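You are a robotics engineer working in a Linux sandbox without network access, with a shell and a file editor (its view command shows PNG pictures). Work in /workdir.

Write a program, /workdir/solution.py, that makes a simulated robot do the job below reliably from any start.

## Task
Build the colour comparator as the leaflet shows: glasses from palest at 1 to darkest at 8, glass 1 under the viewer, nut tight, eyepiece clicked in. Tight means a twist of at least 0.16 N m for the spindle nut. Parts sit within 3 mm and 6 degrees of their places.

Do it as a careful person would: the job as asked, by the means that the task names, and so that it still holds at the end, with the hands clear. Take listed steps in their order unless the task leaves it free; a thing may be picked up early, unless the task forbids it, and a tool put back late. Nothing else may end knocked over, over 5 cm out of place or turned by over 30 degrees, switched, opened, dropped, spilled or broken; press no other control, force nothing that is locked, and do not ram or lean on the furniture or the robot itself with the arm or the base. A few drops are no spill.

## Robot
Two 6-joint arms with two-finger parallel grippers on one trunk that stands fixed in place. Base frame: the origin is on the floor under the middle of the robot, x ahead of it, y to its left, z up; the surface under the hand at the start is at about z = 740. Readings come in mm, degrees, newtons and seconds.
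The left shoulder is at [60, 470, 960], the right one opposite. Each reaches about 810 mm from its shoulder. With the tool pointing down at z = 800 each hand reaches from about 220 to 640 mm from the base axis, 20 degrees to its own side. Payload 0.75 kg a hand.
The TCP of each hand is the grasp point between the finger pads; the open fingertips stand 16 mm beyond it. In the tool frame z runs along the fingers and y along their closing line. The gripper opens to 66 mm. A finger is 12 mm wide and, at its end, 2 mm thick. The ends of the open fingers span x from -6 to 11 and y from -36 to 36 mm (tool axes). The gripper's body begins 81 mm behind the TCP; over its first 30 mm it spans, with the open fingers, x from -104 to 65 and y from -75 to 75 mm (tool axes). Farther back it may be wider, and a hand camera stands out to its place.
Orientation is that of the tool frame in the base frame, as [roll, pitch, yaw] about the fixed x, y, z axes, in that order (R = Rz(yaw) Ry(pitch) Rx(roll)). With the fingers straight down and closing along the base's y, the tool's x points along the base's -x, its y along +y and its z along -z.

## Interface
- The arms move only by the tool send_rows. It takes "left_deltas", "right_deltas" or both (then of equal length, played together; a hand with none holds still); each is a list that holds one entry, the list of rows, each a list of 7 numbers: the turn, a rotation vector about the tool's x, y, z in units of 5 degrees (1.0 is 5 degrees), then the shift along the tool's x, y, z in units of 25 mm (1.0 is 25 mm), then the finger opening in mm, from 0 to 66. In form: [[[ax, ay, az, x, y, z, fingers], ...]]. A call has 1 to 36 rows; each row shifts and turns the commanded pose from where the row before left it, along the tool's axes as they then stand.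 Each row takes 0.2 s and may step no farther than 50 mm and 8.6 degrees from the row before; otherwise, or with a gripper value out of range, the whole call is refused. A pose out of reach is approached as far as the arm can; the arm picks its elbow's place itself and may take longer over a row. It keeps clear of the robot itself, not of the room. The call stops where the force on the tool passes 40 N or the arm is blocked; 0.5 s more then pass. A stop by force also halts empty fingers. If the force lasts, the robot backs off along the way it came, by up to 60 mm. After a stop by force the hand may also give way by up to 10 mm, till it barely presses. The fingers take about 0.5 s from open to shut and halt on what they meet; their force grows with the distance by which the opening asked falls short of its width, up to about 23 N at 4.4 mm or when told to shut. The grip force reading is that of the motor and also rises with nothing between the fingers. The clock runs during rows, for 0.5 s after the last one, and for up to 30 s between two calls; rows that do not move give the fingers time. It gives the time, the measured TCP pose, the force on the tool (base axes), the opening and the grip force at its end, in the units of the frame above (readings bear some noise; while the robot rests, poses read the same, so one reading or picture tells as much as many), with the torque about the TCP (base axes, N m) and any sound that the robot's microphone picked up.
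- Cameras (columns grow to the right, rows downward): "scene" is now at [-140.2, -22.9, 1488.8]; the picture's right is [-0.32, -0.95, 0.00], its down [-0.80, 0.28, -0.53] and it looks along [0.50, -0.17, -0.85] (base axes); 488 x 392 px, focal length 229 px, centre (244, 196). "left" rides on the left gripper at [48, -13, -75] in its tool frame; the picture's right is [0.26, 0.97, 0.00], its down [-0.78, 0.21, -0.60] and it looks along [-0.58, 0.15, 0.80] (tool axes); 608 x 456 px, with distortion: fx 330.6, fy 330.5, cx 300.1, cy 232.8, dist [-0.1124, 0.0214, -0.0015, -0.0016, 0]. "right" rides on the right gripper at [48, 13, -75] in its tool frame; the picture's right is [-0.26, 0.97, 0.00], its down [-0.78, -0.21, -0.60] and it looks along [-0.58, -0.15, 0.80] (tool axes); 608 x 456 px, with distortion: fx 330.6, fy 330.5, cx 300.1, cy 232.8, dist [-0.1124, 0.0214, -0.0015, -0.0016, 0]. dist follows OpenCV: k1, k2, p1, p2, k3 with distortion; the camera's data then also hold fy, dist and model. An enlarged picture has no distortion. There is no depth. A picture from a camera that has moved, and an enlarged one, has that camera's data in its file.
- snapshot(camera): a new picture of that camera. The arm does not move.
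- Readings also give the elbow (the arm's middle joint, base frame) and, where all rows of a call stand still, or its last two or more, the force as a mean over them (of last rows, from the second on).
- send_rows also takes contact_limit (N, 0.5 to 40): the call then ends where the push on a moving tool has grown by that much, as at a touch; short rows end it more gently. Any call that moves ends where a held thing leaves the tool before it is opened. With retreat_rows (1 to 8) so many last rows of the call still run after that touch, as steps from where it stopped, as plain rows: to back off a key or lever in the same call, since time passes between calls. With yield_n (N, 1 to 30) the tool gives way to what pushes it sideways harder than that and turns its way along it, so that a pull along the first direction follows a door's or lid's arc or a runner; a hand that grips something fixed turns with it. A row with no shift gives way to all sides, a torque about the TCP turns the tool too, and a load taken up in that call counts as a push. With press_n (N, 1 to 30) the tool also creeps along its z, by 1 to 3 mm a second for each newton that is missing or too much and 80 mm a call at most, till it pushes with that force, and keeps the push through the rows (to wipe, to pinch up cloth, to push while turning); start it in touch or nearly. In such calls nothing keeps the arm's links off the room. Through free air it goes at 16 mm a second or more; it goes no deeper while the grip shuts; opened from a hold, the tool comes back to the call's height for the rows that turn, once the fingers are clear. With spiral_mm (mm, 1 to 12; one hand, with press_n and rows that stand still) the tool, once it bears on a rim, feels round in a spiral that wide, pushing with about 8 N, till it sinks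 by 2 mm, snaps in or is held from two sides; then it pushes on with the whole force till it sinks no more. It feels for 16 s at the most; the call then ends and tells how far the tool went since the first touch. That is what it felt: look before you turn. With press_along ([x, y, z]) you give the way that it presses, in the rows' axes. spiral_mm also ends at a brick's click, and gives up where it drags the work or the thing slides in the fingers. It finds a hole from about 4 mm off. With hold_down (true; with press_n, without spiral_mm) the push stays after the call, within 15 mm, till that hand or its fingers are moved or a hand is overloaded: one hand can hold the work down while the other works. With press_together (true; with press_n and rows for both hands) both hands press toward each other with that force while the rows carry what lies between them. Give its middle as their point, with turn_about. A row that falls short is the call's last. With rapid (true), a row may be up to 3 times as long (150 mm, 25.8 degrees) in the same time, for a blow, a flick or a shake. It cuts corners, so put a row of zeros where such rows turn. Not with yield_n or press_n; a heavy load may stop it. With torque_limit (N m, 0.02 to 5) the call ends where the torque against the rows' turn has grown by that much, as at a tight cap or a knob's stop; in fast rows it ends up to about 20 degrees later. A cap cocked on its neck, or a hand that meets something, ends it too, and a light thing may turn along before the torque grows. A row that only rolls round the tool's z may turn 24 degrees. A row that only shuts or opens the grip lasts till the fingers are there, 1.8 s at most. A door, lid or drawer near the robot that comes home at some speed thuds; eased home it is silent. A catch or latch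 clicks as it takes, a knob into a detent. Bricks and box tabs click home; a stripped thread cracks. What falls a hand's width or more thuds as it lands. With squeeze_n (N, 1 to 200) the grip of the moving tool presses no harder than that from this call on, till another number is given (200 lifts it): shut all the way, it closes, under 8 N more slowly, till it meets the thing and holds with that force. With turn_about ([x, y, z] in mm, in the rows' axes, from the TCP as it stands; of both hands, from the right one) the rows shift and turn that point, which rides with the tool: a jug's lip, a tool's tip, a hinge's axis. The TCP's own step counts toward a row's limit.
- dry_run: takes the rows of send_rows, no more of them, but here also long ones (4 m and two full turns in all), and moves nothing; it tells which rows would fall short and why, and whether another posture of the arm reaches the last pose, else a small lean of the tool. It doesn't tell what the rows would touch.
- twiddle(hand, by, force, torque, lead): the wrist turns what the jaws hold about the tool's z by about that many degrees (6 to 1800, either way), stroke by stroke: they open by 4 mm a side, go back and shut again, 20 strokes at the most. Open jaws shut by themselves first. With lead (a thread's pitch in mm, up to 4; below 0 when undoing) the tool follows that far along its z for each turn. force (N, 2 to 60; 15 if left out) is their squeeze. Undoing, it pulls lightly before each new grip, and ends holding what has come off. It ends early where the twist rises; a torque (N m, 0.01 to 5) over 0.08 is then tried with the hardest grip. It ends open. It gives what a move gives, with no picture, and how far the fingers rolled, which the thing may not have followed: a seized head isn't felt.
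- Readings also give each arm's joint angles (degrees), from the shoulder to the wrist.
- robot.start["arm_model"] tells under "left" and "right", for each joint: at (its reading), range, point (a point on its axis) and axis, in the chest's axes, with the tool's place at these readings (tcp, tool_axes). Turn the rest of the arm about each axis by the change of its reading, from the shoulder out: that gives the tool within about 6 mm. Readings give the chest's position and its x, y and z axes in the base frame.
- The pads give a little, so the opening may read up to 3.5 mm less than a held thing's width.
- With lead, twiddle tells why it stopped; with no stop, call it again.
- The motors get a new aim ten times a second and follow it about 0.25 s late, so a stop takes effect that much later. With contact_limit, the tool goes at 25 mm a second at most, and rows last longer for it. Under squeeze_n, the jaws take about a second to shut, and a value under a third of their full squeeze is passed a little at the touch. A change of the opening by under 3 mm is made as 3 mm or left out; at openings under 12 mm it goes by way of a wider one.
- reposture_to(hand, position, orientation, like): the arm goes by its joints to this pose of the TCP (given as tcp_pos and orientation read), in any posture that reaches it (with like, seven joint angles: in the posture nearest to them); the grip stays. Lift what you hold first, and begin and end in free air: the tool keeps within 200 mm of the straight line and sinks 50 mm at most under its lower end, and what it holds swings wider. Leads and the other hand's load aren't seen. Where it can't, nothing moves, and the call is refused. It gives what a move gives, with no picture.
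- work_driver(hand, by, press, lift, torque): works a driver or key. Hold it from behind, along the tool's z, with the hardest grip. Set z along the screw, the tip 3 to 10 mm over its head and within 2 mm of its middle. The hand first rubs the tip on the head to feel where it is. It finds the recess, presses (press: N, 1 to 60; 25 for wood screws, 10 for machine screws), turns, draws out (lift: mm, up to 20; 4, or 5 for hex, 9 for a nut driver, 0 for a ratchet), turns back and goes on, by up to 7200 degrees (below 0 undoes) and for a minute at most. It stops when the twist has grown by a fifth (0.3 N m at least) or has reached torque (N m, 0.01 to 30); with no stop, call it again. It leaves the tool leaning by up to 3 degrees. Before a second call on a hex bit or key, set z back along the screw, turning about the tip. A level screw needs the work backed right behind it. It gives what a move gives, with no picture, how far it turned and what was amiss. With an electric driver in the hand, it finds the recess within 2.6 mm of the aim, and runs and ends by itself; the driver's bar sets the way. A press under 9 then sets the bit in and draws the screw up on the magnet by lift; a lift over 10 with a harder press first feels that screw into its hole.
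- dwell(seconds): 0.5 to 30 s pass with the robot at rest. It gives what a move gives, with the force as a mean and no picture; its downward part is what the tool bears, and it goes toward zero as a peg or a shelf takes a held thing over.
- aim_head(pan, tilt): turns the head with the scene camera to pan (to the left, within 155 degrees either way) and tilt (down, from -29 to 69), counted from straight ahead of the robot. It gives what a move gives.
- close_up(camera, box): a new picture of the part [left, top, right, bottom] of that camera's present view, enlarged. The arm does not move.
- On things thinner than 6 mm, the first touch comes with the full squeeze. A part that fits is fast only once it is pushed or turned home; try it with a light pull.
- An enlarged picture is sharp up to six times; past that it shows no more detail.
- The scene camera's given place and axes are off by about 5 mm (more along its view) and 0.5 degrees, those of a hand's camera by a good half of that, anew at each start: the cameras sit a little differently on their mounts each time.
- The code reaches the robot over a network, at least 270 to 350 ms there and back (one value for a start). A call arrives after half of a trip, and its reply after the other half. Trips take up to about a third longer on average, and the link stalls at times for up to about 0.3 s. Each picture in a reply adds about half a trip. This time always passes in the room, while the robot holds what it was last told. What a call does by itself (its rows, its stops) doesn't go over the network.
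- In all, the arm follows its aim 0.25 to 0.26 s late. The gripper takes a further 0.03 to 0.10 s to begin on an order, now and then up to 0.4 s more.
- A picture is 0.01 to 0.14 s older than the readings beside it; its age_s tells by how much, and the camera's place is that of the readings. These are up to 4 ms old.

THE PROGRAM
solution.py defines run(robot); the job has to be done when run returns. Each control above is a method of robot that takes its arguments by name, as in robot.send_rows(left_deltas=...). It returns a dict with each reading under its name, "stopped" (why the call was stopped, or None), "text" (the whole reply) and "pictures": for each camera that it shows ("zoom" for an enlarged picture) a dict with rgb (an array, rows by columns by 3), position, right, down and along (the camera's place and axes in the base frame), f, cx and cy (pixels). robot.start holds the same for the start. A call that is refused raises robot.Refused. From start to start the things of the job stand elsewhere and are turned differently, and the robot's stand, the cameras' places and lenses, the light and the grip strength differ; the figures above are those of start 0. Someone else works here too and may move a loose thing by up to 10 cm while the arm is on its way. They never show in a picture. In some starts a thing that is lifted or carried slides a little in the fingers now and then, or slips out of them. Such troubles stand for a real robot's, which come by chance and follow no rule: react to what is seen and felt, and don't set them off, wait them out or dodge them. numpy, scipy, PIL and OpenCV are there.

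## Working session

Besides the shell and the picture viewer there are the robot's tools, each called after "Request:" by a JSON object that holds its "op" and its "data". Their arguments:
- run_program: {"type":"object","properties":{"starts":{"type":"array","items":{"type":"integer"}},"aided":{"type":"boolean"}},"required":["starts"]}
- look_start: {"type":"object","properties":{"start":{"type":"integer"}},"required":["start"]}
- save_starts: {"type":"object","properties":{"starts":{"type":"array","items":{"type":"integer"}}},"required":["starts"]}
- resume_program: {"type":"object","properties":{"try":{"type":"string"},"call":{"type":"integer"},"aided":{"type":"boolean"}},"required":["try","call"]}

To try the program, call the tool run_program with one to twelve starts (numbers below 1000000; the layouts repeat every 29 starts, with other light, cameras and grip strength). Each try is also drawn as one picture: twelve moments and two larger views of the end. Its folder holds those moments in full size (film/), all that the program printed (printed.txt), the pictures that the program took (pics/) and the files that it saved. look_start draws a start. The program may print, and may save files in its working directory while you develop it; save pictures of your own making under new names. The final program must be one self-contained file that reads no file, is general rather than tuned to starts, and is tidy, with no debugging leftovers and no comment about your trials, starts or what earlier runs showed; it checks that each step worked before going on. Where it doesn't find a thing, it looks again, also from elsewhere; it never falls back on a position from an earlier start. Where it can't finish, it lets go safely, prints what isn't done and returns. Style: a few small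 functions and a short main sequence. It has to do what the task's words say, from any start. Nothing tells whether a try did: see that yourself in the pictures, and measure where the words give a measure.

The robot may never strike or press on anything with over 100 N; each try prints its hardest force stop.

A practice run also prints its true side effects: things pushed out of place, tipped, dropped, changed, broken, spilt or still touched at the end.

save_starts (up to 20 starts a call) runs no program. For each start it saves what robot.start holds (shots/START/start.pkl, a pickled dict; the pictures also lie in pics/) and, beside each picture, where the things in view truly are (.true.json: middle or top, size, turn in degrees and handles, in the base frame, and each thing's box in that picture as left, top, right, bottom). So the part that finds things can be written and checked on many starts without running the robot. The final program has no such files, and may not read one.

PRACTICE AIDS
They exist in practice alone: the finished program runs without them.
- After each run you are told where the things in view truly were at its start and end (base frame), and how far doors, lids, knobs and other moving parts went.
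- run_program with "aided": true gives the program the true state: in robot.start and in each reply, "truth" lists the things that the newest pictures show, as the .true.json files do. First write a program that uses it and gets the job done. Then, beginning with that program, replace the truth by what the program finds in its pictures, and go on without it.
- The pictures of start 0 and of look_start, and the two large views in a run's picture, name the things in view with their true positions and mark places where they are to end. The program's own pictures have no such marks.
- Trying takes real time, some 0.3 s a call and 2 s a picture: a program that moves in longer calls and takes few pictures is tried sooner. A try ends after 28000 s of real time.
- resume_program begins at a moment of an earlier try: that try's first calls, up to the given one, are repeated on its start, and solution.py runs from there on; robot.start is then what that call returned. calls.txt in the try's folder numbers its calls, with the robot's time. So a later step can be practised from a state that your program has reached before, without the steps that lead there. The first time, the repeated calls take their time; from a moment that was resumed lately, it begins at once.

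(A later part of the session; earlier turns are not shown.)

```bash
cd /workdir && wc -l src/* && cat src/60_worker.py
```

```text
   12 src/00_head.py
  150 src/10_geometry.py
  148 src/15_parts.py
  175 src/20_arm.py
  147 src/30_view.py
   87 src/40_eye.py
  159 src/45_survey.py
  218 src/50_plan.py
  278 src/60_worker.py
  307 src/70_job.py
 1681 total


# ---------------------------------------------------------------- looking, taking and putting

STROKE = 135  # how far the last joint rolls to either side when it screws
VANTAGES = [(0, 35, 0), (35, 30, 70), (-35, 30, -70), (0, 15, 140), (0, 55, 20)]  # swing, lean and spin of the hand


class Worker:
    """An arm with its camera, and the part which it holds."""

    def __init__(self, robot, side, parts):
        self.parts, self.arm = parts, Arm(robot, side)
        self.eye = Eye(robot, self.arm)
        self.home = pose(DOWN, [330, 520 * np.sign(self.arm.shoulder[1]), 1000])
        self.held, self.hold = None, None

    def fly(self, goal):
        """Goes to the goal or over it, no higher than is needed to pass over all that may lie between."""
        arm, relief = self.arm, Relief(self.parts.bodies(self.held), 14, least=66)
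        points = hand_points(66)
        if self.held:
            points = np.vstack([points, apply(self.hold, self.held.corners)])
        way = [arm.hand] + [forward(arm.shoulder, joints) for joints in arm.line(arm.hand, goal, 15)]
        level = 24 + max(T[2, 3] - relief.clearance(apply(T, points)) for T in way)
        if level > arm.hand[2, 3] + 8:
            arm.move(at(z=level - arm.hand[2, 3]) @ arm.hand, stride=20)
        arm.move(at(z=max(0, level - goal[2, 3])) @ goal, rest=2)

    def travel(self, goal):
        self.fly(goal)
        if norm(gap(goal, self.arm.hand)[:2]) > 25:
            raise Trouble(f"the {self.arm.side} hand did not get to its place")
        if self.arm.hand[2, 3] > goal[2, 3] + 8:
            self.arm.move(goal, stride=18)

    def park(self):
        if norm((self.home - self.arm.hand)[:3, 3]) > 50:
            self.arm.opening = 66
            self.fly(self.home)

    def face(self, point, swing, lean, spin):
        """Brings the camera to where it sees the point, as nearly in that way as the arm allows."""
        arm = self.arm
        bearing = np.degrees(np.arctan2(*(point - arm.shoulder)[1::-1]))
        hands = [at(*point, bearing + swing) @ pose(turn_by([0, -angle, 0]) @ DOWN) @ at(yaw=spin) @ at(60, 0, -170)
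                 for angle in sorted(range(-10, 61, 5), key=lambda angle: abs(angle - lean))]
        hands = [hand for hand in hands if arm.strain(hand) < 2 and arm.off_body(apply(hand, hand_points(66)))]
        if hands:
            arm.opening = 66
            self.fly(hands[0])

    def view(self, *parts):
        if self.held:
            self.held.pose = self.arm.hand @ self.hold
        return self.eye.view(np.vstack([apply(part.pose, part.shape.points) for part in parts]))

    def screened(self, view, part):
        """The view, with all that may hide the part; the cover's disc is clear."""
        hand = view.camera @ inverse(self.eye.mount)
        near = [body for body in self.parts.bodies(part, self.held) if norm((body[1] - part.pose)[:2, 3]) < 100 + 2 * part.span]
        view.screens = near + [(solid, hand) for solid in finger_solids(self.arm.width)]
        if self.held and self.held is not part:
            view.screens += self.held.bodies(hand @ self.hold)[self.held.name == "cover":]
        return view

    def calibrate(self, doubt, vantages):
        """Learns the errors of the arm and of its camera from several views of the base."""
        base = self.parts["base"]
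        self.eye.restart()
        for vantage in vantages:
            self.face(apply(base.pose, [0, 0, 34]), *vantage)
            if self.eye.find_fingertips():
                break
        else:
            raise Trouble(f"the {self.arm.side} camera does not make out its fingers")
        self.eye.attend(base, doubt)
        seen = 0
        for vantage in vantages:
            self.face(apply(base.pose, [0, 0, 34]), *vantage)
            seen += self.eye.observe(self.screened(self.view(base), base))
        if seen < len(vantages) - 1:
            raise Trouble(f"the {self.arm.side} camera does not make out the base")

    def locate(self, part, view=None):
        """Measures where the part is, as this arm has to reach for it."""
        part.level()
        view = self.screened(view or self.view(part), part)
        if turned_over(view, part):
            part.pose = part.twin(part.pose)
            raise Trouble(f"the {part.name} lies the other way round")
        self.eye.attend(part, variances(4, 4, 0.8, 0.3, 0.3, part.play))
        if not self.eye.observe(view):
            raise Trouble(f"the {part.name} is not where it was")
        if part.name == "wheel" and part.mounted:
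            self.read_tab(view, part)

    def read_tab(self, view, wheel):
        """Numbers the wheel's cups by its green tab; tells whether that was seen."""
        cup = tabbed_cup(view, wheel.pose)
        wheel.pose = wheel.pose @ at(yaw=-45 * (cup or 0))
        return cup is not None

    def peek(self, part, hand):
        """Locates the part from beside that pose of the hand, where what the hand holds hides the least of it."""
        def merit(beside):
            view = self.screened(View(self.eye.lens, beside @ self.eye.mount), part)
            reachable = self.arm.off_body(apply(beside, hand_points(66)))
            return min(len(view.outline(part.shape, part.pose)[0]), 140) * reachable - 30 * self.arm.strain(beside)

        steps = [np.r_[turn_by([0, 0, yaw]) @ [far, 0, 25], 0, 0, spin]
                 for spin in (0, 50, -50) for far in (80, 130, 180) for yaw in range(0, 360, 45)]
        self.fly(max((nudged(hand, step) for step in steps), key=merit))
        self.locate(part)

    def hover(self, part, goal):
        """Goes to the hand pose that the function goal gives, which depends on where the part is."""
        hidden = self.held and self.held.name in ("wheel", "viewer")
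        if hidden:
            self.peek(part, goal())
        self.travel(goal())
        for _ in range(3):
            if self.held and not self.regard():
                raise Trouble(f"the {self.held.name} is not in the fingers")
            if hidden:
                self.eye.observe(self.screened(self.view(part), part))
            else:
                self.locate(part)
            miss = gap(goal(), self.arm.hand)
            if norm(miss[:2]) < 7 and miss[2] < 7 and norm(miss[3:]) < 6:
                return
            if norm(miss[:3]) > 45 or norm(miss[3:]) > 20:
                raise Trouble(f"the {part.name} stands otherwise than was thought")
            self.arm.move(at(z=4) @ goal(), stride=15)

    def close_in(self, goal, heights, tolerance):
        """Comes down by these heights, and once more from above if the hand ends too far to the side."""
        for _ in range(3):
            self.arm.lower(goal, heights)
            if norm(gap(goal, self.arm.hand)[:2]) < tolerance:
                return
            self.arm.move(at(z=heights[0] + 12) @ goal, stride=15)
        raise Trouble(f"the {self.arm.side} hand does not settle over its place")

    def close_on(self, part, hand, guide):
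        """Shuts the fingers on the part with the hand in that pose, as it is found by a look at the guide."""
        arm, rise = self.arm, headroom(part)
        grasp, arm.opening = inverse(guide.pose) @ hand, opening_for(part)
        self.hover(guide, lambda: at(z=rise) @ guide.pose @ grasp)
        self.close_in(guide.pose @ grasp, [rise - 8, rise - 18], 2.7)
        arm.lower(guide.pose @ grasp, [8, 3, 0.3])
        if norm(gap(guide.pose @ grasp, arm.hand)[:3]) > 5:
            raise Trouble(f"the fingers do not get down round the {part.name}")
        arm.grip(0)
        if not self.holds(part):
            raise Trouble(f"the fingers have not shut on the {part.name}")

    def holds(self, part):
        return -4.5 < self.arm.width - 2 * part.radius < 3

    def regard(self):
        """Measures how the held part sits in the fingers; tells whether it is there."""
        arm, part, pads = self.arm, self.held, at(2.8, 0, 14)
        view = self.screened(self.view(part), part)
        H = slopes(lambda step: arm.hand @ pads @ nudged(np.eye(4), step) @ inverse(pads) @ self.hold, np.zeros(6))
        T, share, _ = view.fit(part.shape, part.pose, H @ variances(1.2, 0.4, 1, 0.6, 1.5, 1.5) @ H.T)
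        if share < 0.8:
            slid = view.fit(part.shape, part.pose, H @ variances(4, 0.5, 4, 1, 8, 3) @ H.T + variances([0] * 5, part.play - 3))
            T, share = slid[:2] if slid[1] > share + 0.05 else (T, share)
        if share > FOUND:
            self.hold = inverse(arm.hand) @ T
        return share > FOUND and self.holds(part)

    def pick(self, part, hand):
        self.close_on(part, hand, part.anchor if part.mounted else part)
        self.held, self.hold, part.mounted, part.floor = part, inverse(self.arm.hand) @ part.pose, False, TABLE
        self.hold[1, 3] -= apply(self.hold, [0, 0, part.grip])[1]

    def let_go(self):
        """Lets up, opens the fingers and draws them off upward."""
        arm = self.arm
        if self.held:
            self.held.pose, self.held = arm.hand @ self.hold, None
        arm.bear(0)
        arm.grip(min(66, max(arm.opening, arm.width + 12)))
        arm.move(at(z=32) @ arm.hand, stride=15)

    def turn_for(self, room, place, slack):
        """The place, turned about its axis as suits the hand that holds the part; None if it cannot be reached."""
        hand = room.best_hand(self.arm, place, inverse(self.hold), slack)[1]
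        return None if hand is None else hand @ self.hold

    def set_down(self, room, places):
        """Stands the held part on the first of these places on the table that the hand can reach."""
        place = next((T for T in (self.turn_for(room, place, 3) for place in places) if T is not None), None)
        if place is None:
            raise Trouble(f"there is no place to put the {self.held.name} down")
        self.travel(at(z=22) @ place @ inverse(self.hold))
        self.regard()
        self.arm.lower(place @ inverse(self.hold), [12, 5, 1.5, 0])
        self.let_go()

    def sink(self, goal, doubt=0):
        """Pushes the held part down to the goal, whose height is in that much doubt, and rocks it where it catches."""
        for radius in (0, 1.2, 2.2, 3):
            if radius:
                self.arm.wiggle(radius)
            self.arm.lower(goal, [3, 0.5, -1.5] if radius == 0 else [-1.5])
            if gap(self.arm.hand, goal)[2] < 1.5:
                return
        if gap(self.arm.hand, goal)[2] > doubt:
            raise Trouble(f"the {self.held.name} does not go in")

    def insert(self, room):
        """Lowers the held part on to its seat."""
        part = self.held
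        place = self.turn_for(room, part.anchor.pose @ part.seat, 8)
        if place is None:
            raise Trouble(f"the {part.name} cannot be brought to its seat as it is held")
        seat = part.seated(place)

        def above(height):
            return at(z=height) @ part.anchor.pose @ seat @ inverse(self.hold)

        self.hover(part.anchor, lambda: above(part.depth + 20))
        self.close_in(above(part.depth), [12, 8, 5, 2.5], 1.8)
        self.arm.lower(above(part.depth), [0.5])
        if part.depth > 8:
            self.sink(above(part.depth - 5.5))
        if part.depth > 20:
            self.sink(above(part.depth - 11))
            self.arm.move(above(7), stride=6)
        if part.name == "nut":
            self.start_thread()
        else:
            self.sink(above(0), min(0.4 * part.depth, 3.5))
        self.held, part.mounted, part.place = None, True, seat

    def start_thread(self):
        """Presses the nut on the spindle and gives it a first turn, so that it stays there."""
        arm = self.arm
        arm.bear(7)
        log("  pressed", arm.hand[:3, 3], arm.force)
        arm.wiggle(1.2)
        arm.roll_to(STROKE, torque_limit=0.2)
        log("  rolled", arm.hand[:3, 3], arm.force, arm.twist)

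    def check_seat(self, part):
        """Makes sure by a picture of both that the part sits on its anchor; in doubt it looks again from elsewhere."""
        place, located = None, False
        for vantage in [None, *VANTAGES[:3]]:
            if vantage:
                self.face(part.pose[:3, 3], *vantage)
            view = self.view(part, part.anchor)
            with contextlib.suppress(Trouble):
                self.locate(part.anchor, view)
                located = True
                T, share, _ = self.screened(view, part).fit(part.shape, part.pose, variances(1.5, 1.5, 3, 2.5, 2.5, part.play))
                if share > FOUND:
                    place = inverse(part.anchor.pose) @ T
                    miss = inverse(part.seat) @ place
                    log("  seat", part.name, miss[:3, 3], "tilt %.1f yaw %.1f" % (tilt_of(miss), yaw_of(place)))
                    if norm(miss[:2, 3]) < 3.6 and -4 < miss[2, 3] < 2.5 and tilt_of(miss) < 5:
                        part.place = part.seated(T)
                        return
        if located:
            part.place, part.mounted = (part.pose, False) if place is None else (place, True)
        raise Trouble(f"the {part.name} does not sit right")

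    def withdraw(self):
        """Stands what the fingers hold on a free place and goes home with them open."""
        if self.held and self.holds(self.held):
            room = Room(self.parts, self.held)
            self.set_down(room, sorted(room.free_places(), key=lambda place: room.best_hand(self.arm, place, inverse(self.hold))[0]
                                       + norm((place - self.arm.hand)[:2, 3]) / 200))
        elif self.held or self.arm.hand[2, 3] < TABLE + 200:
            self.let_go()
        self.park()
```

```bash
cd /workdir && cat src/70_job.py
```

```text
# ---------------------------------------------------------------- the job

class Job:
    """The parts, the two workers and the steps of the leaflet."""

    def __init__(self, robot):
        self.robot, self.parts = robot, Kit()
        self.base, self.wheel = self.parts["base"], self.parts["wheel"]
        self.workers = [Worker(robot, side, self.parts) for side in ("right", "left")]
        self.head_error, self.glance, self.stale, self.setbacks = np.eye(4), None, True, 0

    def attempt(self, step, *arguments):
        """Does a step, and after trouble again from a safe state; tells whether it was done."""
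        for again in range(8):
            try:
                for worker in self.workers * (again > 0):
                    worker.withdraw()
                if again in (3, 5) and self.glance:
                    self.refresh()
                    self.calibrate()
                step(*arguments)
                return True
            except Trouble as trouble:
                print(f"Trouble: {trouble}.")
                log("TROUBLE", trouble)
                self.stale, self.setbacks = True, self.setbacks + 1
        return False

    def park(self, but=None):
        for worker in self.workers:
            if worker is not but:
                worker.park()
        return but

    def loose(self):
        return [part for part in self.parts.values() if part.anchor and not part.mounted]

    def scene(self, picture):
        return View(picture, self.head_error @ camera_pose(picture))

    def get_bearings(self):
        """Finds the base, and by it the errors of both arms and of the head's camera."""
        self.robot.aim_head(pan=(0, 8, -8)[self.setbacks % 3], tilt=50)
        self.base.pose = before = self.sight_base()
        self.calibrate()
        after = self.sight_base()
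        if norm(gap(after, before)[[0, 1, 5]]) > 3:
            raise Trouble("the base has been moved")
        self.head_error = self.base.pose @ inverse(after)

    def sight_base(self):
        self.park()
        view = self.scene(overview(self.robot))
        found = Survey(view, []).find(self.base)
        if found is None:
            raise Trouble("the base is not to be seen")
        return view.fit(self.base.shape, found, variances(10, 10, 10, 0.4, 0.4, 1))[0]

    def nearest(self, part):
        return sorted(self.workers, key=lambda worker: norm(worker.arm.shoulder - part.pose[:3, 3]))

    def calibrate(self):
        self.base.level()
        for worker, doubt in zip(self.nearest(self.base), (8, 2)):
            self.park(worker).calibrate(variances(doubt, doubt, 1, 0.3, 0.3, doubt / 4), np.roll(VANTAGES, self.setbacks, 0))

    def refresh(self):
        """Surveys the table anew if there was trouble, or if a glance shows that something is no longer in its place."""
        self.park()
        loose = self.loose()
        before, self.glance = self.glance, self.scene(self.robot.snapshot(camera="scene")["pictures"]["scene"])
        if self.stale or disturbed(before, self.glance, loose):
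            picture = overview(self.robot)
            found = None if self.wheel.mounted else Survey(self.scene(picture), []).find(self.base)
            if found is not None and norm((found - self.base.pose)[:2, 3]) > 6:
                self.base.pose = found @ at(yaw=180 * (found[:3, 0] @ self.base.pose[:3, 0] < 0))
            survey = Survey(self.scene(picture), self.parts.bodies(*loose))
            if self.parts.table is None:
                self.parts.table = survey.table_outline()
            for part in survey.place(loose):
                if not self.spot_on_top(part, picture):
                    self.seek(part)
            self.stale = False

    def spot_on_top(self, part, picture):
        """Looks for a part on the flat tops of what is built; tells whether it is found there."""
        flats = [other for other in self.parts.values() if other.span > 50 and other not in self.loose()]
        survey, relief = Survey(self.scene(picture), self.parts.bodies(part, *flats)), Relief(self.parts.bodies(*self.loose()), 0)
        for flat in flats[::-1] * (part.span < 25):
            floor = apply(flat.pose, flat.shape.solids[0].corners)[:, 2].max()
            T = survey.find(part, floor)
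            if T is not None and abs(relief.clearance(np.array([[*part.middle(T)[:2], floor]]))) < 2:
                part.found_at(T, floor)
                return True
        return False

    def seek(self, part):
        """Looks for a part with the hands' cameras, first where it was last."""
        spots = [np.array([x, y, TABLE]) for y in range(-500, 501, 200) for x in (330, 540)]
        if part.pose is not None:
            part.level()
            spots = sorted([part.pose[:3, 3], *spots], key=lambda spot: norm(spot - part.pose[:3, 3]))
        for spot in spots:
            worker = self.park(self.workers[int(spot[1] > 0)])
            worker.face(spot, *VANTAGES[self.setbacks % 3])
            view = worker.eye.view(spot + [[-400, -400, 0], [400, 400, 0], [400, -400, 0], [-400, 400, 0]])
            fingers = [(solid, worker.arm.hand) for solid in finger_solids(worker.arm.width)]
            if not Survey(view, self.parts.bodies(part) + fingers).place([part], FOUND + 0.1):
                return
        if part.pose is None:
            raise Trouble(f"the {part.name} is not to be seen")

    def carry(self, room, grasp, hand, stop):
        """Picks the part up; gives the worker that holds it, or None if the part had to be put down on the way."""
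        room.part.tries[grasp] += 1
        self.park(grasp.worker).pick(room.part, hand)
        if stop is None:
            return grasp.worker
        grasp.worker.set_down(room, [stop, *room.free_places()])

    def move_aside(self, part, reserved):
        part.tries["aside"] += 1
        room = Room(self.parts, part, reserved=reserved)
        if not (leg := route(room, self.workers, {})):
            raise Trouble(f"the {part.name} cannot be moved aside")
        self.carry(room, *leg)
        part.tries["aside"] = 0

    def unblock(self, part, ends):
        """Moves aside a loose thing that keeps the hands from the part, or that lies where it has to pass between them."""
        leg = route(Room(self.parts, part, self.parts.bodies(*self.loose())), self.workers, ends)
        passing = leg and leg[2] is not None and Room(self.parts, part).picks(self.workers)
        spot = part.middle(leg[2] if passing else part.pose)

        def hindrance(other):
            freed = 0 if passing else len(Room(self.parts, part, self.parts.bodies(part, other)).picks(self.workers))
            return freed - 9 * other.tries["aside"] + (other.span - norm((other.pose[:3, 3] - spot)[:2])) / 50

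        near = [other for other in self.loose() if other is not part and norm(other.pose[:3, 3] - spot) < 200]
        if not leg or not near:
            raise Trouble(f"neither hand can bring the {part.name}")
        self.move_aside(max(near, key=hindrance), [(Solid(list(itertools.product((-150, 150), (-150, 150), (0, 50)))), at(*spot))])

    def choose(self, part, options):
        """The worker and the hand's pose for the cheapest of these grasps; the other worker makes room."""
        grasp = min(options, key=lambda grasp: options[grasp][0], default=None)
        if grasp is None:
            raise Trouble(f"neither hand can get at the {part.name}")
        part.tries[grasp] += 1
        return self.park(grasp.worker), options[grasp][1]

    def place_base(self):
        """Pulls the base by its spindle to where the arms can work on it, after clearing its way."""
        base = self.base
        for k in range(12):
            self.refresh()
            shift, obstacles = best_tow(self.parts, self.workers, 2 if k else 4)
            if obstacles:
                self.move_aside(obstacles[0], [(Solid(1.6 * base.shape.solids[0].corners), T) for T in towed(base, shift)])
            elif shift.any():
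                self.tow(shift / np.ceil(norm(shift) / 65))
            else:
                return

    def tow(self, shift):
        """Pulls the base a short way, or till the spindle's collar creeps out of the fingers."""
        base = self.base
        worker, hand = self.choose(base, Room(self.parts, base, self.parts.bodies()).options(base.pose, grasps_of(base, self.workers), 5))
        worker.close_on(base, at(*-1.5 * unit(shift)) @ hand, base)
        base.pose, self.stale = towed(base, shift)[-1], True
        with contextlib.suppress(Trouble):
            worker.arm.move(at(*(shift + 12 * unit(shift))) @ worker.arm.hand, stride=12, rest=2, gain=0)
        worker.let_go()
        base.tries.clear()

    def bring(self, part):
        """Brings a part on to its seat, by way of other places if no one grasp will do; gives the worker, still gripping."""
        self.refresh()
        for _ in range(8):
            room = Room(self.parts, part)
            ends = room.options(part.anchor.pose @ part.seat, grasps_of(part, self.workers, seating=True), 5)
            if not ends:
                raise Trouble(f"neither hand can get at the seat of the {part.name}")
            if not (leg := route(room, self.workers, ends)):
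                self.unblock(part, ends)
            elif worker := self.carry(room, *leg):
                worker.insert(room)
                return worker
        raise Trouble(f"the {part.name} gets no nearer to its seat")

    def mount(self, part):
        worker = self.bring(part)
        worker.let_go()
        worker.check_seat(part)

    def upright(self, part, roll):
        """The costs and the hands' poses for gripping the part from straight above, with the last joint at that angle."""
        found, above = {}, part.pose @ grasp_of(part, 0)
        for worker in self.workers:
            hand = above @ at(yaw=roll - backward(worker.arm.shoulder, above)[5])
            if np.isfinite(cost := effort(worker.arm, hand, headroom(part))):
                found[Grasp(worker, 0, 0)] = cost, hand
        return found

    def turn_wheel(self):
        """Turns the wheel by its hub till cup 1, which has the green tab, is over the filter."""
        wheel, numbered = self.wheel, self.parts["white"].mounted
        worker = self.nearest(wheel)[0]
        for k in range(5):
            self.park(worker).face(wheel.pose[:3, 3], 0, 10, (0, 60, -60)[(k + self.setbacks) % 3])
            worker.check_seat(wheel)
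            numbered |= worker.read_tab(worker.view(wheel), wheel)
            if not numbered:
                continue
            turn = yaw_of(wheel.place)
            if abs(turn) < 1.5:
                return
            worker, hand = self.choose(wheel, self.upright(wheel, -turn / 2))
            worker.close_on(wheel, hand, wheel)
            turn, wheel.place = yaw_of(wheel.place), wheel.seat
            worker.arm.roll_to(worker.arm.aim[5] + turn)
            worker.let_go()
        raise Trouble("the wheel does not come to cup 1")

    def tighten(self):
        """Screws the nut down stroke by stroke, and then tight."""
        nut = self.parts["nut"]
        self.refresh()
        worker, hand = self.choose(nut, self.upright(nut, -STROKE))
        worker.close_on(nut, hand, self.base)
        arm = worker.arm
        for _ in range(14):
            if (not arm.roll_to(STROKE, torque_limit=0.1) or arm.twist > 0.2) and arm.cinch():
                break
            nut.place = at(z=max(-1, NUT_DOWN - nut.place[2, 3])) @ nut.place
            arm.grip(37)
            arm.roll_to(-STROKE)
            goal = self.upright(nut, -STROKE)[Grasp(worker, 0, 0)][1]
            miss = gap(goal, arm.hand)
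            log("  stroke", miss[:3], arm.force)
            if norm(miss[:2]) > 2.5 or miss[2] > 3:
                arm.move(at(z=12) @ goal, stride=15)
            arm.lower(goal, [7, 3, 0.5])
            arm.grip(0)
            if not worker.holds(nut):
                raise Trouble("the fingers have not shut on the nut")
        else:
            raise Trouble("the nut does not come tight")
        worker.let_go()
        nut.place = nut.seat = at(-40, 0, NUT_DOWN)
        worker.check_seat(nut)

    def click(self):
        """Presses on the eyepiece's rim with the fingertips till it is heard to snap home."""
        eyepiece = self.parts["eyepiece"]
        if any("snap" in worker.arm.heard for worker in self.workers):
            return
        room, grasps = Room(self.parts, eyepiece), grasps_of(eyepiece, self.workers)
        top = at(z=eyepiece.height - eyepiece.grip) @ eyepiece.pose
        worker, hand = self.choose(eyepiece, room.options(top, [grasp for grasp in grasps if abs(grasp.lean) <= 36]))
        arm, grasp, arm.opening = worker.arm, inverse(eyepiece.pose) @ hand, 22
        worker.hover(eyepiece.anchor, lambda: at(z=26) @ eyepiece.pose @ grasp)
        worker.close_in(eyepiece.pose @ grasp, [16, 9, 4], 2)
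        arm.lower(eyepiece.pose @ grasp, [1, -1])
        for newtons in (8, 15, 21, 26, 30):
            if "snap" not in arm.heard:
                arm.bear(newtons)
                log("  press", newtons, arm.force, gap(arm.hand, eyepiece.pose @ grasp)[:3], arm.heard)
        worker.let_go()
        worker.check_seat(eyepiece)
        if "snap" not in arm.heard:
            raise Trouble("the eyepiece has not clicked")

    def square(self):
        """Sets the viewer straight by a pinch of its free end, for it can swing a little about its post."""
        viewer = self.parts["viewer"]
        worker = self.nearest(viewer)[0]
        for k in range(4):
            self.park(worker).face(viewer.pose[:3, 3], 0, 10, (0, 60, -60)[(k + self.setbacks) % 3])
            worker.check_seat(viewer)
            if abs(yaw_of(viewer.place)) < 2 + 0.3 * k:
                return
            viewer.place = viewer.seat
            room = Room(self.parts, viewer)
            worker, hand = self.choose(viewer, room.options(viewer.pose @ at(-30), grasps_of(viewer, self.workers), 5))
            worker.close_on(viewer, hand, self.base)
            worker.let_go()
        raise Trouble("the viewer does not come straight")


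def run(robot):
    job = Job(robot)
    steps = [("finding the base", job.get_bearings), ("placing the base", job.place_base)]
    after = {"wheel": ("finding cup 1", job.turn_wheel), "black": ("glass 1 under the viewer", job.turn_wheel),
             "nut": ("nut tight", job.tighten), "eyepiece": ("eyepiece clicked in", job.click)}
    for name, part in list(job.parts.items())[1:]:
        steps.append((name + " glass" * (name in GLASSES), job.mount, part))
        if name in after:
            steps.append(after[name])
    steps.append(("viewer set straight", job.square))
    while steps and job.attempt(*steps[0][1:]):
        steps.pop(0)
    for worker in job.workers:
        job.attempt(worker.withdraw)
    print("Not done: " + ", ".join(step[0] for step in steps) if steps else "The colour comparator is built.")
```

```bash
cd /workdir && cat src/00_head.py src/10_geometry.py src/15_parts.py src/20_arm.py
```

```text
"""Builds the colour comparator with two soft arms, guided by model fits in the cameras' pictures."""
import collections
import contextlib
import functools
import itertools

import cv2
import numpy as np
from numpy.linalg import norm
from scipy.spatial import ConvexHull
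from scipy.spatial.transform import Rotation


# ---------------------------------------------------------------- poses and shapes

def pose(turn=np.eye(3), shift=(0, 0, 0)):
    matrix = np.eye(4)
    matrix[:3, :3], matrix[:3, 3] = turn, shift
    return matrix


def at(x=0, y=0, z=0, yaw=0):
    return pose(turn_by([0, 0, yaw]), [x, y, z])


def inverse(T):
    return pose(T[:3, :3].T, -T[:3, :3].T @ T[:3, 3])


def apply(T, points):
    return np.asarray(points, float) @ T[:3, :3].T + T[:3, 3]


def turn_by(degrees):
    return cv2.Rodrigues(np.radians(np.asarray(degrees, float)))[0]


def turn_of(R):
    return Rotation.from_matrix(R[:3, :3]).as_rotvec(degrees=True)


def nudged(T, step):
    """T shifted by step[:3] and turned about its own origin by step[3:], both in outer axes."""
    return pose(turn_by(step[3:]) @ T[:3, :3], T[:3, 3] + step[:3])


def gap(goal, T):
    """The step with which nudged() takes T to goal."""
    return np.r_[goal[:3, 3] - T[:3, 3], turn_of(goal[:3, :3] @ T[:3, :3].T)]


def slopes(function, x):
    """How the pose that a function gives changes with each of its arguments."""
    T = function(x)
    return np.array([gap(function(x + 0.01 * axis), T) for axis in np.eye(len(x))]).T * 100


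def yaw_of(T):
    return np.degrees(np.arctan2(T[1, 0], T[0, 0]))


def tilt_of(T):
    return np.degrees(np.arccos(np.clip(T[2, 2], -1, 1)))


def wrap(degrees):
    return (degrees + 180) % 360 - 180


def unit(vectors):
    return vectors / (norm(vectors, axis=-1, keepdims=True) + 1e-12)


class Solid:
    """A convex body, given by its corners."""

    def __init__(self, corners):
        self.corners = np.array(corners, float)
        self.faces = np.unique(ConvexHull(self.corners).equations.round(4), axis=0)
        self.middle = self.corners.mean(0)
        self.radius = norm(self.corners - self.middle, axis=1).max()

    def clearance(self, points):
        return (points @ self.faces[:, :3].T + self.faces[:, 3]).max(1)

    def hides(self, points, eye, margin):
        """Which of the points the body, grown by the margin, hides from the eye."""
        start = points @ self.faces[:, :3].T + self.faces[:, 3] - margin
        slope = (eye - points) @ self.faces[:, :3].T
        cut = -start / np.where(np.abs(slope) < 1e-9, 1e-9, slope)
        enter = np.where(slope < 0, cut, 0).max(1)
        leave = np.where(slope < 0, 1, cut).min(1)
        return np.maximum(enter, 0) < np.minimum(leave, 1)


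class Shape:
    """The edges by which a part is seen and the solids which it fills; z is its axis."""

    def __init__(self):
        self.points, self.ways = np.zeros((2, 0, 3))
        self.rounds, self.solids, self.holes = [], [], []

    def add(self, points, ways):
        self.points, self.ways = np.vstack([self.points, points]), np.vstack([self.ways, ways])
        return self

    def ring(self, r, z, x=0, y=0, mouth=None):
        """A circular edge; one that is sunk in a hole shows only through the mouth of that radius and height."""
        a = np.linspace(0, 2 * np.pi, int(16 + 1.6 * r), endpoint=False)
        out = np.c_[np.cos(a), np.sin(a), 0 * a]
        if mouth:
            self.holes.append((len(self.points) + np.arange(len(a)), *mouth, x, y))
        return self.add(out * r + [x, y, z], np.cross([0, 0, 1], out))

    def line(self, a, b):
        return self.add(*line_samples(np.array(a, float), np.array(b, float)))

    def drum(self, r, z0, z1, x=0, y=0, rims=(0, 1), sides=True, bevel=0.0):
        """An upright cylinder."""
        a = np.linspace(0, 2 * np.pi, 24, endpoint=False)
        self.solids.append(Solid([[x + r * np.cos(t), y + r * np.sin(t), z] for t in a for z in (z0 + bevel, z1 - bevel)]))
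        for rim in rims:
            self.ring(r, (z0 + bevel, z1 - bevel)[rim], x, y)
            if bevel:
                self.ring(r - bevel, (z0, z1)[rim], x, y)
        if sides:
            self.rounds.append((r, z0 + bevel, z1 - bevel, x, y))
        return self

    def block(self, x, y, z, edges=True):
        corners = np.array(list(itertools.product(x, y, z)), float)
        self.solids.append(Solid(corners))
        for a, b in itertools.combinations(corners, 2):
            if edges and np.count_nonzero(a - b) == 1:
                self.line(a, b)
        return self

    def outline(self, eye):
        """Points and directions of the edges that show to an eye, all in the part's frame."""
        points, ways = [self.points], [self.ways]
        for r, z0, z1, x, y in self.rounds:
            bearing = np.arctan2(eye[1] - y, eye[0] - x)
            spread = np.arccos(min(1, r / np.hypot(eye[0] - x, eye[1] - y)))
            for a in (bearing - spread, bearing + spread) if spread > 0.3 else ():
                foot = np.array([x + r * np.cos(a), y + r * np.sin(a), z0])
                more = line_samples(foot, foot + [0, 0, z1 - z0])
                points.append(more[0]), ways.append(more[1])
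        points, ways = np.vstack(points), np.vstack(ways)
        hidden = np.zeros(len(points), bool)
        for solid in self.solids:
            hidden |= solid.hides(points, eye, -0.3)
        for sunk, r, z, x, y in self.holes:
            passes = points[sunk] + (eye - points[sunk]) * (z - points[sunk, 2:]) / (eye[2] - points[sunk, 2:])
            hidden[sunk] = (norm(passes[:, :2] - [x, y], axis=1) > r) | (eye[2] < z)
        return points[~hidden], ways[~hidden]


def line_samples(a, b):
    count = int(5 + norm(b - a) / 4)
    share = (np.arange(count)[:, None] + 0.5) / count
    return a + share * (b - a), np.tile(unit(b - a), (count, 1))



# ---------------------------------------------------------------- the parts, in millimetres from the middle of their foot

TABLE = 740
GLASSES = ["white", "cream", "yellow", "gold", "orange", "red", "brown", "black"]
NUT_DOWN = 80  # the height of the tight nut on the base
CUPS = [at(yaw=-45 * k) @ at(42, 0, 4.85) for k in range(8)]


def base_shape():
    shape = Shape().block((-105, 105), (-66, 66), (0, 34))
    shape.drum(12, 34, 44, -40, rims=[1]).drum(4, 44, 87, -40, rims=[]).ring(2.8, 88, -40)
    shape.drum(4, 34, 102.5, 88, rims=[]).ring(2.5, 104, 88)
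    return shape.ring(16.2, 34, 2).ring(17.2, 34, 52)


def wheel_shape():
    shape = Shape().drum(58, 0, 4, rims=[1], sides=False).drum(12, 4, 19, rims=[1]).ring(4.4, 19)
    for cup in CUPS:
        shape.drum(13.55, 4, 10.6, *cup[:2, 3], rims=[1], sides=False).ring(7.5, 4.85, *cup[:2, 3], mouth=(9.5, 9.4))
    return shape


def cover_shape():
    return Shape().drum(56, 0, 2, rims=[1], sides=False).drum(13.1, 4.7, 14.3).ring(56, 0.1)


def round_shapes():
    return {"filter": Shape().drum(15, 0, 13, bevel=0.8),
            "nut": Shape().drum(13.65, 3.7, 15).drum(8.6, 0, 3.7, sides=False, rims=[0]).ring(4.85, 15),
            "cell": Shape().drum(16.3, 0, 68.5, rims=[0]).drum(16.5, 68.5, 73.5).ring(15, 75),
            "shield": Shape().drum(20.45, 0.6, 69.2).ring(17, 69).ring(17, 1, mouth=(16.6, 69)),
            "eyepiece": Shape().drum(10.9, 0.6, 10.6, rims=[0]).drum(13.8, 10.6, 32.8, rims=[0]).drum(15, 32.8, 41),
            **{name: Shape().drum(10, 0, 14, bevel=0.8) for name in GLASSES}}


# By part: half its width where it is gripped and the fingertips' height there; what it sits on, where, and how deep.
FITTING = {"base": (12, 37, None, None, 0),
           "filter": (15, 5.5, "base", at(2, 0, 30), 4),
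           "wheel": (12, 8, "base", at(-40, 0, 44), 44),
           **{name: (10, 6.5, "wheel", cup, 5.75) for name, cup in zip(GLASSES, CUPS)},
           "cover": (13, 6, "base", at(-40, 0, 64), 24),
           "nut": (14, 5.5, "base", at(-40, 0, 87), 2),
           "cell": (16.5, 58, "base", at(52, 0, 22.7), 11.3),
           "shield": (20.5, 52, "base", at(52, 0, 34.7), 63),
           "viewer": (26, 11, "base", at(42.5, 0, 95), 9.7),
           "eyepiece": (14, 19, "viewer", at(-6.5, 0, 15.4), 10.6)}


class Part:
    """A part and its pose; once it is mounted, it keeps its place on its anchor."""

    def __init__(self, name, shape, parts):
        self.name, self.shape = name, shape
        self.radius, self.grip, anchor, self.seat, self.depth = FITTING[name]
        self.anchor, self.mounted, self.place, self.floor = parts.get(anchor), False, None, TABLE
        self.corners = np.vstack([np.zeros(3), *(solid.corners for solid in shape.solids)])
        self.height, self.span = float(self.corners[:, 2].max()), float(norm(self.corners[:, :2], axis=1).max())
        self.tries, self.play = collections.Counter(), 9 if name == "wheel" else 3
        self.spins = np.array([at(-40 * (name == "base"), yaw=yaw) for yaw in range(0, 360, 360 if name == "viewer" else 10)])

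    @property
    def pose(self):
        return self.anchor.pose @ self.place if self.mounted else self.place

    @pose.setter
    def pose(self, T):
        if self.mounted:
            self.place = self.place @ at(yaw=yaw_of(inverse(self.pose) @ T))
            self.anchor.pose = T @ inverse(self.place)
        else:
            self.place = T

    def seated(self, T):
        """The place on its anchor which the part has when it sits on its seat, turned as in T."""
        return self.seat @ at(yaw=yaw_of(inverse(self.anchor.pose @ self.seat) @ T))

    def middle(self, T):
        return apply(T, [0, 0, self.height / 2])

    def grounded(self, turn, floor):
        """The pose of the part, so turned, when it rests on a floor with its middle over the origin."""
        T = pose(turn) @ at(z=-self.height / 2)
        return at(z=floor - apply(T, self.corners)[:, 2].min()) @ T

    def resting(self, yaw=0, tilt=0, floor=TABLE):
        return self.grounded(turn_by([0, 0, yaw]) @ turn_by([0, tilt, 0]), floor)

    def settled(self, T):
        """The nearest pose to T in which the part stands, lies or stands on its head."""
        tipped = (0, 88, 180)[round(tilt_of(T) / 90)] - tilt_of(T)
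        turn = turn_by(tipped * unit(np.cross([0, 0, 1], T[:3, 2]))) @ T[:3, :3]
        return at(*self.middle(T)[:2]) @ self.grounded(turn, self.floor)

    def twin(self, T):
        """The pose T, end for end."""
        return self.settled(T @ at(z=self.height) @ pose(turn_by([0, 180, 0])))

    def found_at(self, T, floor):
        """Takes up a pose seen from afar, which cannot tell the ends apart as well as an earlier look from near by."""
        old, self.floor = self.place, floor
        stayed = old is not None and norm(self.middle(T) - self.middle(old)) < 12
        self.place = self.twin(T) if stayed and T[:3, 2] @ old[:3, 2] < -0.7 else T

    def level(self):
        """Takes the part, or what carries it, to rest flat."""
        if self.mounted:
            self.anchor.level()
        else:
            self.place = self.settled(self.place)

    def bodies(self, T=None):
        return [(solid, self.pose if T is None else T) for solid in self.shape.solids]


class Kit(dict):
    """The parts by name, in the leaflet's order, and the outline of the table."""

    def __init__(self):
        viewer = Shape().block((-55.5, 55.5), (-25.8, 25.8), (0, 26)).ring(12.3, 26, -6.5).ring(11.2, 25.8, -6.5)
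        shapes = dict(round_shapes(), base=base_shape(), wheel=wheel_shape(), cover=cover_shape(), viewer=viewer)
        for name in FITTING:
            self[name] = Part(name, shapes[name], self)
        self.table = None

    def bodies(self, *but):
        return [body for part in self.values() if part.pose is not None and part not in but for body in part.bodies()]

    def margin(self, points):
        """How far the nearest of these points lies inside the table's edge."""
        return min(cv2.pointPolygonTest(self.table, point[:2].tolist(), True) for point in points)


def finger_solids(opening):
    """The two fingers in the tool frame."""
    sections = [(16, -2.2, 7.8, 0, 1.5), (-25, -15.1, 16.7, 3.2, 18.5), (-43, -21, 30, 4.5, 22), (-60, -25, 30, 5, 23)]
    return [Solid([(x, side * (opening / 2 + y), z) for z, *edges in pair for x in edges[:2] for y in edges[2:]])
            for side in (1, -1) for pair in itertools.pairwise(sections)]


def fingertip_shape(opening):
    shape = Shape()
    for side in (1, -1):
        corners = np.array([(-12, 2.4, -15), (-2.2, 0, 16), (7.8, 0, 16), (7.8, 1.45, 16), (14.5, 14.4, -15)])
        corners = (corners + [0, opening / 2, 0]) * [1, side, 1]
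        shape.line(*corners[:2]).line(*corners[1:3]).line(*corners[3:])
    return shape


# ---------------------------------------------------------------- the arms

DOWN = np.diag([-1.0, 1, -1])
AXES = np.eye(3)[[2, 1, 1, 2, 1, 2]]
LINKS = np.array([[0, 0, 0], [59.55, 0, 300], [0, 0, 0], [0, 0, 300], [0, 0, 0], [0, 0, 199.75]])
JOINT_RANGE = np.array([[-150, -60, 30, -110, 15, -165], [150, 66, 165, 110, 120, 165]])
SAG = np.array([0, -0.29, -0.06, 0, 0, 0])
FRICTION = np.array([0.09, 0.95, 0.3, 0.12, 0.12, 0.12])
STIFFNESS = np.array([np.inf, 3.5, 5, np.inf, np.inf, np.inf])


def forward(shoulder, joints):
    R, place = np.eye(3), np.array(shoulder, float)
    for axis, angle, link in zip(AXES, joints, LINKS):
        R = R @ turn_by(axis * angle)
        place = place + R @ link
    return pose(R, place)


def backward(shoulder, T):
    """The joint angles for one hand pose or for many; out of reach, the arm comes out all but stretched."""
    x, y, z = np.moveaxis(T[..., :3, 3] - LINKS[5, 2] * T[..., :3, 2] - shoulder, -1, 0)
    upper, fore, crank = norm(LINKS[1]), LINKS[3, 2], np.arctan2(LINKS[1, 0], LINKS[1, 2])
    bend = np.arccos(np.clip((x * x + y * y + z * z - upper ** 2 - fore ** 2) / (2 * upper * fore), -1, 0.98))
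    lift = np.arctan2(np.hypot(x, y), z) - np.arctan2(fore * np.sin(bend), upper + fore * np.cos(bend))
    angles = np.stack([np.arctan2(y, x), lift + bend], -1)
    R = Rotation.from_euler("ZY", angles.reshape(-1, 2)).inv().as_matrix().reshape(*x.shape, 3, 3) @ T[..., :3, :3]
    wrist = np.arctan2(R[..., 1, 2], R[..., 0, 2]), np.arccos(R[..., 2, 2].clip(-1, 1)), np.arctan2(R[..., 2, 1], -R[..., 2, 0])
    return np.degrees(np.stack([np.arctan2(y, x), lift - crank, bend + crank, *wrist], -1))


def lead(joints, way):
    """How far the command has to be ahead of the joints for them to slide that way, or to rest where way is 0."""
    upper, fore = np.radians([joints[1], joints[1] + joints[2]])
    reach = LINKS[1, 0] * np.cos(upper) + LINKS[1, 2] * np.sin(upper) + LINKS[3, 2] * np.sin(fore)
    return (SAG + way * FRICTION) * [1, reach / 450, 1, 1, 1, 1]


class Trouble(Exception):
    """Something is not as it was expected."""


class Arm:
    """One arm, moved by its true pose: it allows for the joints' friction and for their errors of reading."""

    def __init__(self, robot, side):
        self.robot, self.side = robot, side
        model = robot.start["arm_model"][side]
        self.shoulder = np.array(model["point"][1]) + robot.start["chest position"]
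        self.opening, self.offsets, self.heard = 66, np.zeros(6), ""
        self.read(robot.start)
        self.aim, self.way = self.joints, np.zeros(6)

    def read(self, reply):
        turn = Rotation.from_euler("xyz", reply[self.side + "_orientation"], degrees=True).as_matrix()
        self.joints = backward(self.shoulder, pose(turn, reply[self.side + "_tcp_pos"]))
        self.width, self.force = reply[self.side + "_width"], np.array(reply[self.side + "_contact_force"])
        self.twist, self.heard = reply[self.side + "_moment"][2], self.heard + str(reply.get("heard", ""))
        return reply

    @property
    def hand(self):
        return forward(self.shoulder, self.joints + self.offsets)

    def strain(self, T):
        """How awkward hand poses are for the arm; infinite where they are out of its reach."""
        joints = backward(self.shoulder, T)
        room = np.minimum(joints - JOINT_RANGE[0], JOINT_RANGE[1] - joints)
        cost = np.maximum(0, 1 - room / [10, 10, 25, 30, 20, 90]) ** 2 @ [1, 1, 2.5, 1, 1.5, 1]
        return np.where(room.min(-1) > 0, cost + np.abs(joints[..., 5]) / 1000, np.inf)

    def off_body(self, points):
        return points[:, 0].min() > 165 and norm(points[:, :2] - self.shoulder[:2], axis=1).min() > 140

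    def send(self, aims, **options):
        """Plays joint aims as rows; gives the last reply."""
        aims = self.spaced(aims)
        for first in range(0, len(aims), 36):
            poses = [forward(self.shoulder, aim) for aim in [self.aim, *aims[first:first + 36]]]
            steps = [inverse(a) @ b for a, b in zip(poses, poses[1:])]
            rows = [[*(turn_of(step) / 5).tolist(), *(step[:3, 3] / 25).tolist(), self.opening] for step in steps]
            try:
                reply = self.read(self.robot.send_rows(**{self.side + "_deltas": [rows]}, **options))
            except self.robot.Refused as refusal:
                raise Trouble(refusal) from refusal
            self.aim = aims[first:first + 36][-1]
            if reply["stopped"]:
                self.aim, self.way = self.joints, np.zeros(6)
                if "torque" not in reply["stopped"]:
                    raise Trouble(reply["stopped"])
                break
        return reply

    def follow(self, path, rest=0, gain=1.0):
        """Goes through true joint angles, each joint aimed ahead by its friction, and then rests for some rows.

        Of what the joints miss at the end, the share gain is made up for in later moves."""
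        path, aims = np.array([self.joints, *(np.array(path) - self.offsets)]), []
        idle = np.ptp(path, axis=0) < [1e-6, 1e-6, 1e-6, -1, -1, -1]
        for here, there in zip(path, path[1:]):
            way = np.where(np.abs(there - here) > 0.02, np.sign(there - here), self.way) * ~idle
            if way[1] != self.way[1]:
                aims.append(here + lead(here, way))
            aims.append(there + lead(there, way))
            self.way = way
        self.send(aims + aims[-1:] * rest)
        self.aim = self.aim + gain * np.clip(self.joints + lead(self.joints, self.way) - self.aim, -2, 2)

    def spaced(self, aims):
        """The same aims, with more between those that are too far apart for a row."""
        rows = []
        for a, b in zip([self.aim, *aims], aims):
            step = gap(forward(self.shoulder, b), forward(self.shoulder, a))
            rows += list(np.linspace(a, b, 2 + int(max(norm(step[:3]) / 45, norm(step[3:]) / 8, abs(b - a)[5] / 8)))[1:])
        return rows

    def line(self, start, goal, stride):
        """Joint angles along a straight line; the hand turns as the joints would take it."""
        a, b = backward(self.shoulder, start), backward(self.shoulder, goal)
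        count = 1 + int(max(norm(goal[:3, 3] - start[:3, 3]) / stride, np.abs(b - a).max() / 7.5))
        return [backward(self.shoulder, pose(forward(self.shoulder, a + share * (b - a))[:3, :3],
                                             start[:3, 3] + share * (goal - start)[:3, 3]))
                for share in np.arange(1, count + 1) / count]

    def move(self, *goals, stride=36, rest=1, gain=1.0):
        legs = zip([self.hand, *goals], goals)
        self.follow([joints for a, b in legs for joints in self.line(a, b, stride)], rest, gain)

    def lower(self, goal, heights):
        """Comes down on the goal by these heights. The shoulder never turns back, and the wrist does the fine aiming."""
        final, weights = backward(self.shoulder, goal), np.array([10, 10, 10, 1, 1, 1])
        for height in heights:
            joints, drop = self.joints + self.offsets, self.hand[2, 3] - goal[2, 3] - height
            if drop < 0.7:
                continue
            joints = np.where((np.abs(final - joints) > [0.25, 999, 0.35, 999, 999, 999]) & (height > 4), final, joints)
            J = weights[:, None] * slopes(lambda q: forward(self.shoulder, q), joints) * [0, 1, 0, 1, 1, 1]
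            step = np.linalg.lstsq(J, weights * gap(at(z=height) @ goal, forward(self.shoulder, joints)), rcond=None)[0]
            self.follow([joints + step], gain=0.5)
            log("     lower", height, gap(self.hand, at(z=height) @ goal), self.force)

    def wiggle(self, radius):
        """Takes the fingertips round a small circle with the wrist alone."""
        J = slopes(lambda q: forward(self.shoulder, q), self.joints + self.offsets)[:2, 3:5]
        circle = [radius * np.array([np.cos(a), np.sin(a)]) for a in np.radians(np.arange(0, 361, 40))]
        self.send([self.aim + np.r_[0, 0, 0, np.linalg.lstsq(J, spot, rcond=0.2)[0], 0] for spot in circle] + [self.aim])

    def roll_to(self, angle, **options):
        """Turns the last joint alone; tells whether it went all the way."""
        return not self.send([np.r_[self.aim[:5], angle]], **options)["stopped"]

    def cinch(self):
        """Twists on in small steps and lets up again; tells whether the twist got well beyond what the nut needs."""
        twists = [0]
        while len(twists) < 10 and min(twists[-2:]) < 0.27:
            self.roll_to(self.aim[5] + 2.5)
            twists.append(self.twist)
        log("  cinch", np.round(twists, 2))
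        self.roll_to(self.aim[5] - 4 * self.twist)
        return np.mean(sorted(twists)[-2:]) > 0.23

    def bear(self, newtons):
        """Bears straight down with about that force, or lets up."""
        wrist = slopes(lambda q: forward(self.shoulder, q) @ at(*-LINKS[5]), self.joints)[:3]
        tip = slopes(lambda q: forward(self.shoulder, q), self.joints + self.offsets)[:3]
        self.aim = self.aim + (self.joints - np.degrees(self.force @ wrist) / 1000 / STIFFNESS - self.aim) * [0, 1, 1, 0, 0, 0]
        self.way = np.array([0, 1, 1, 0, 0, 0]) * (newtons > 0)
        load = lead(self.joints, self.way) - np.degrees(newtons * tip[2]) / 1000 / STIFFNESS
        self.send(list(np.linspace(self.aim, self.joints + load, 3 + newtons // 6)[1:]))

    def grip(self, opening):
        self.opening = float(opening)
        self.send([self.aim])
```

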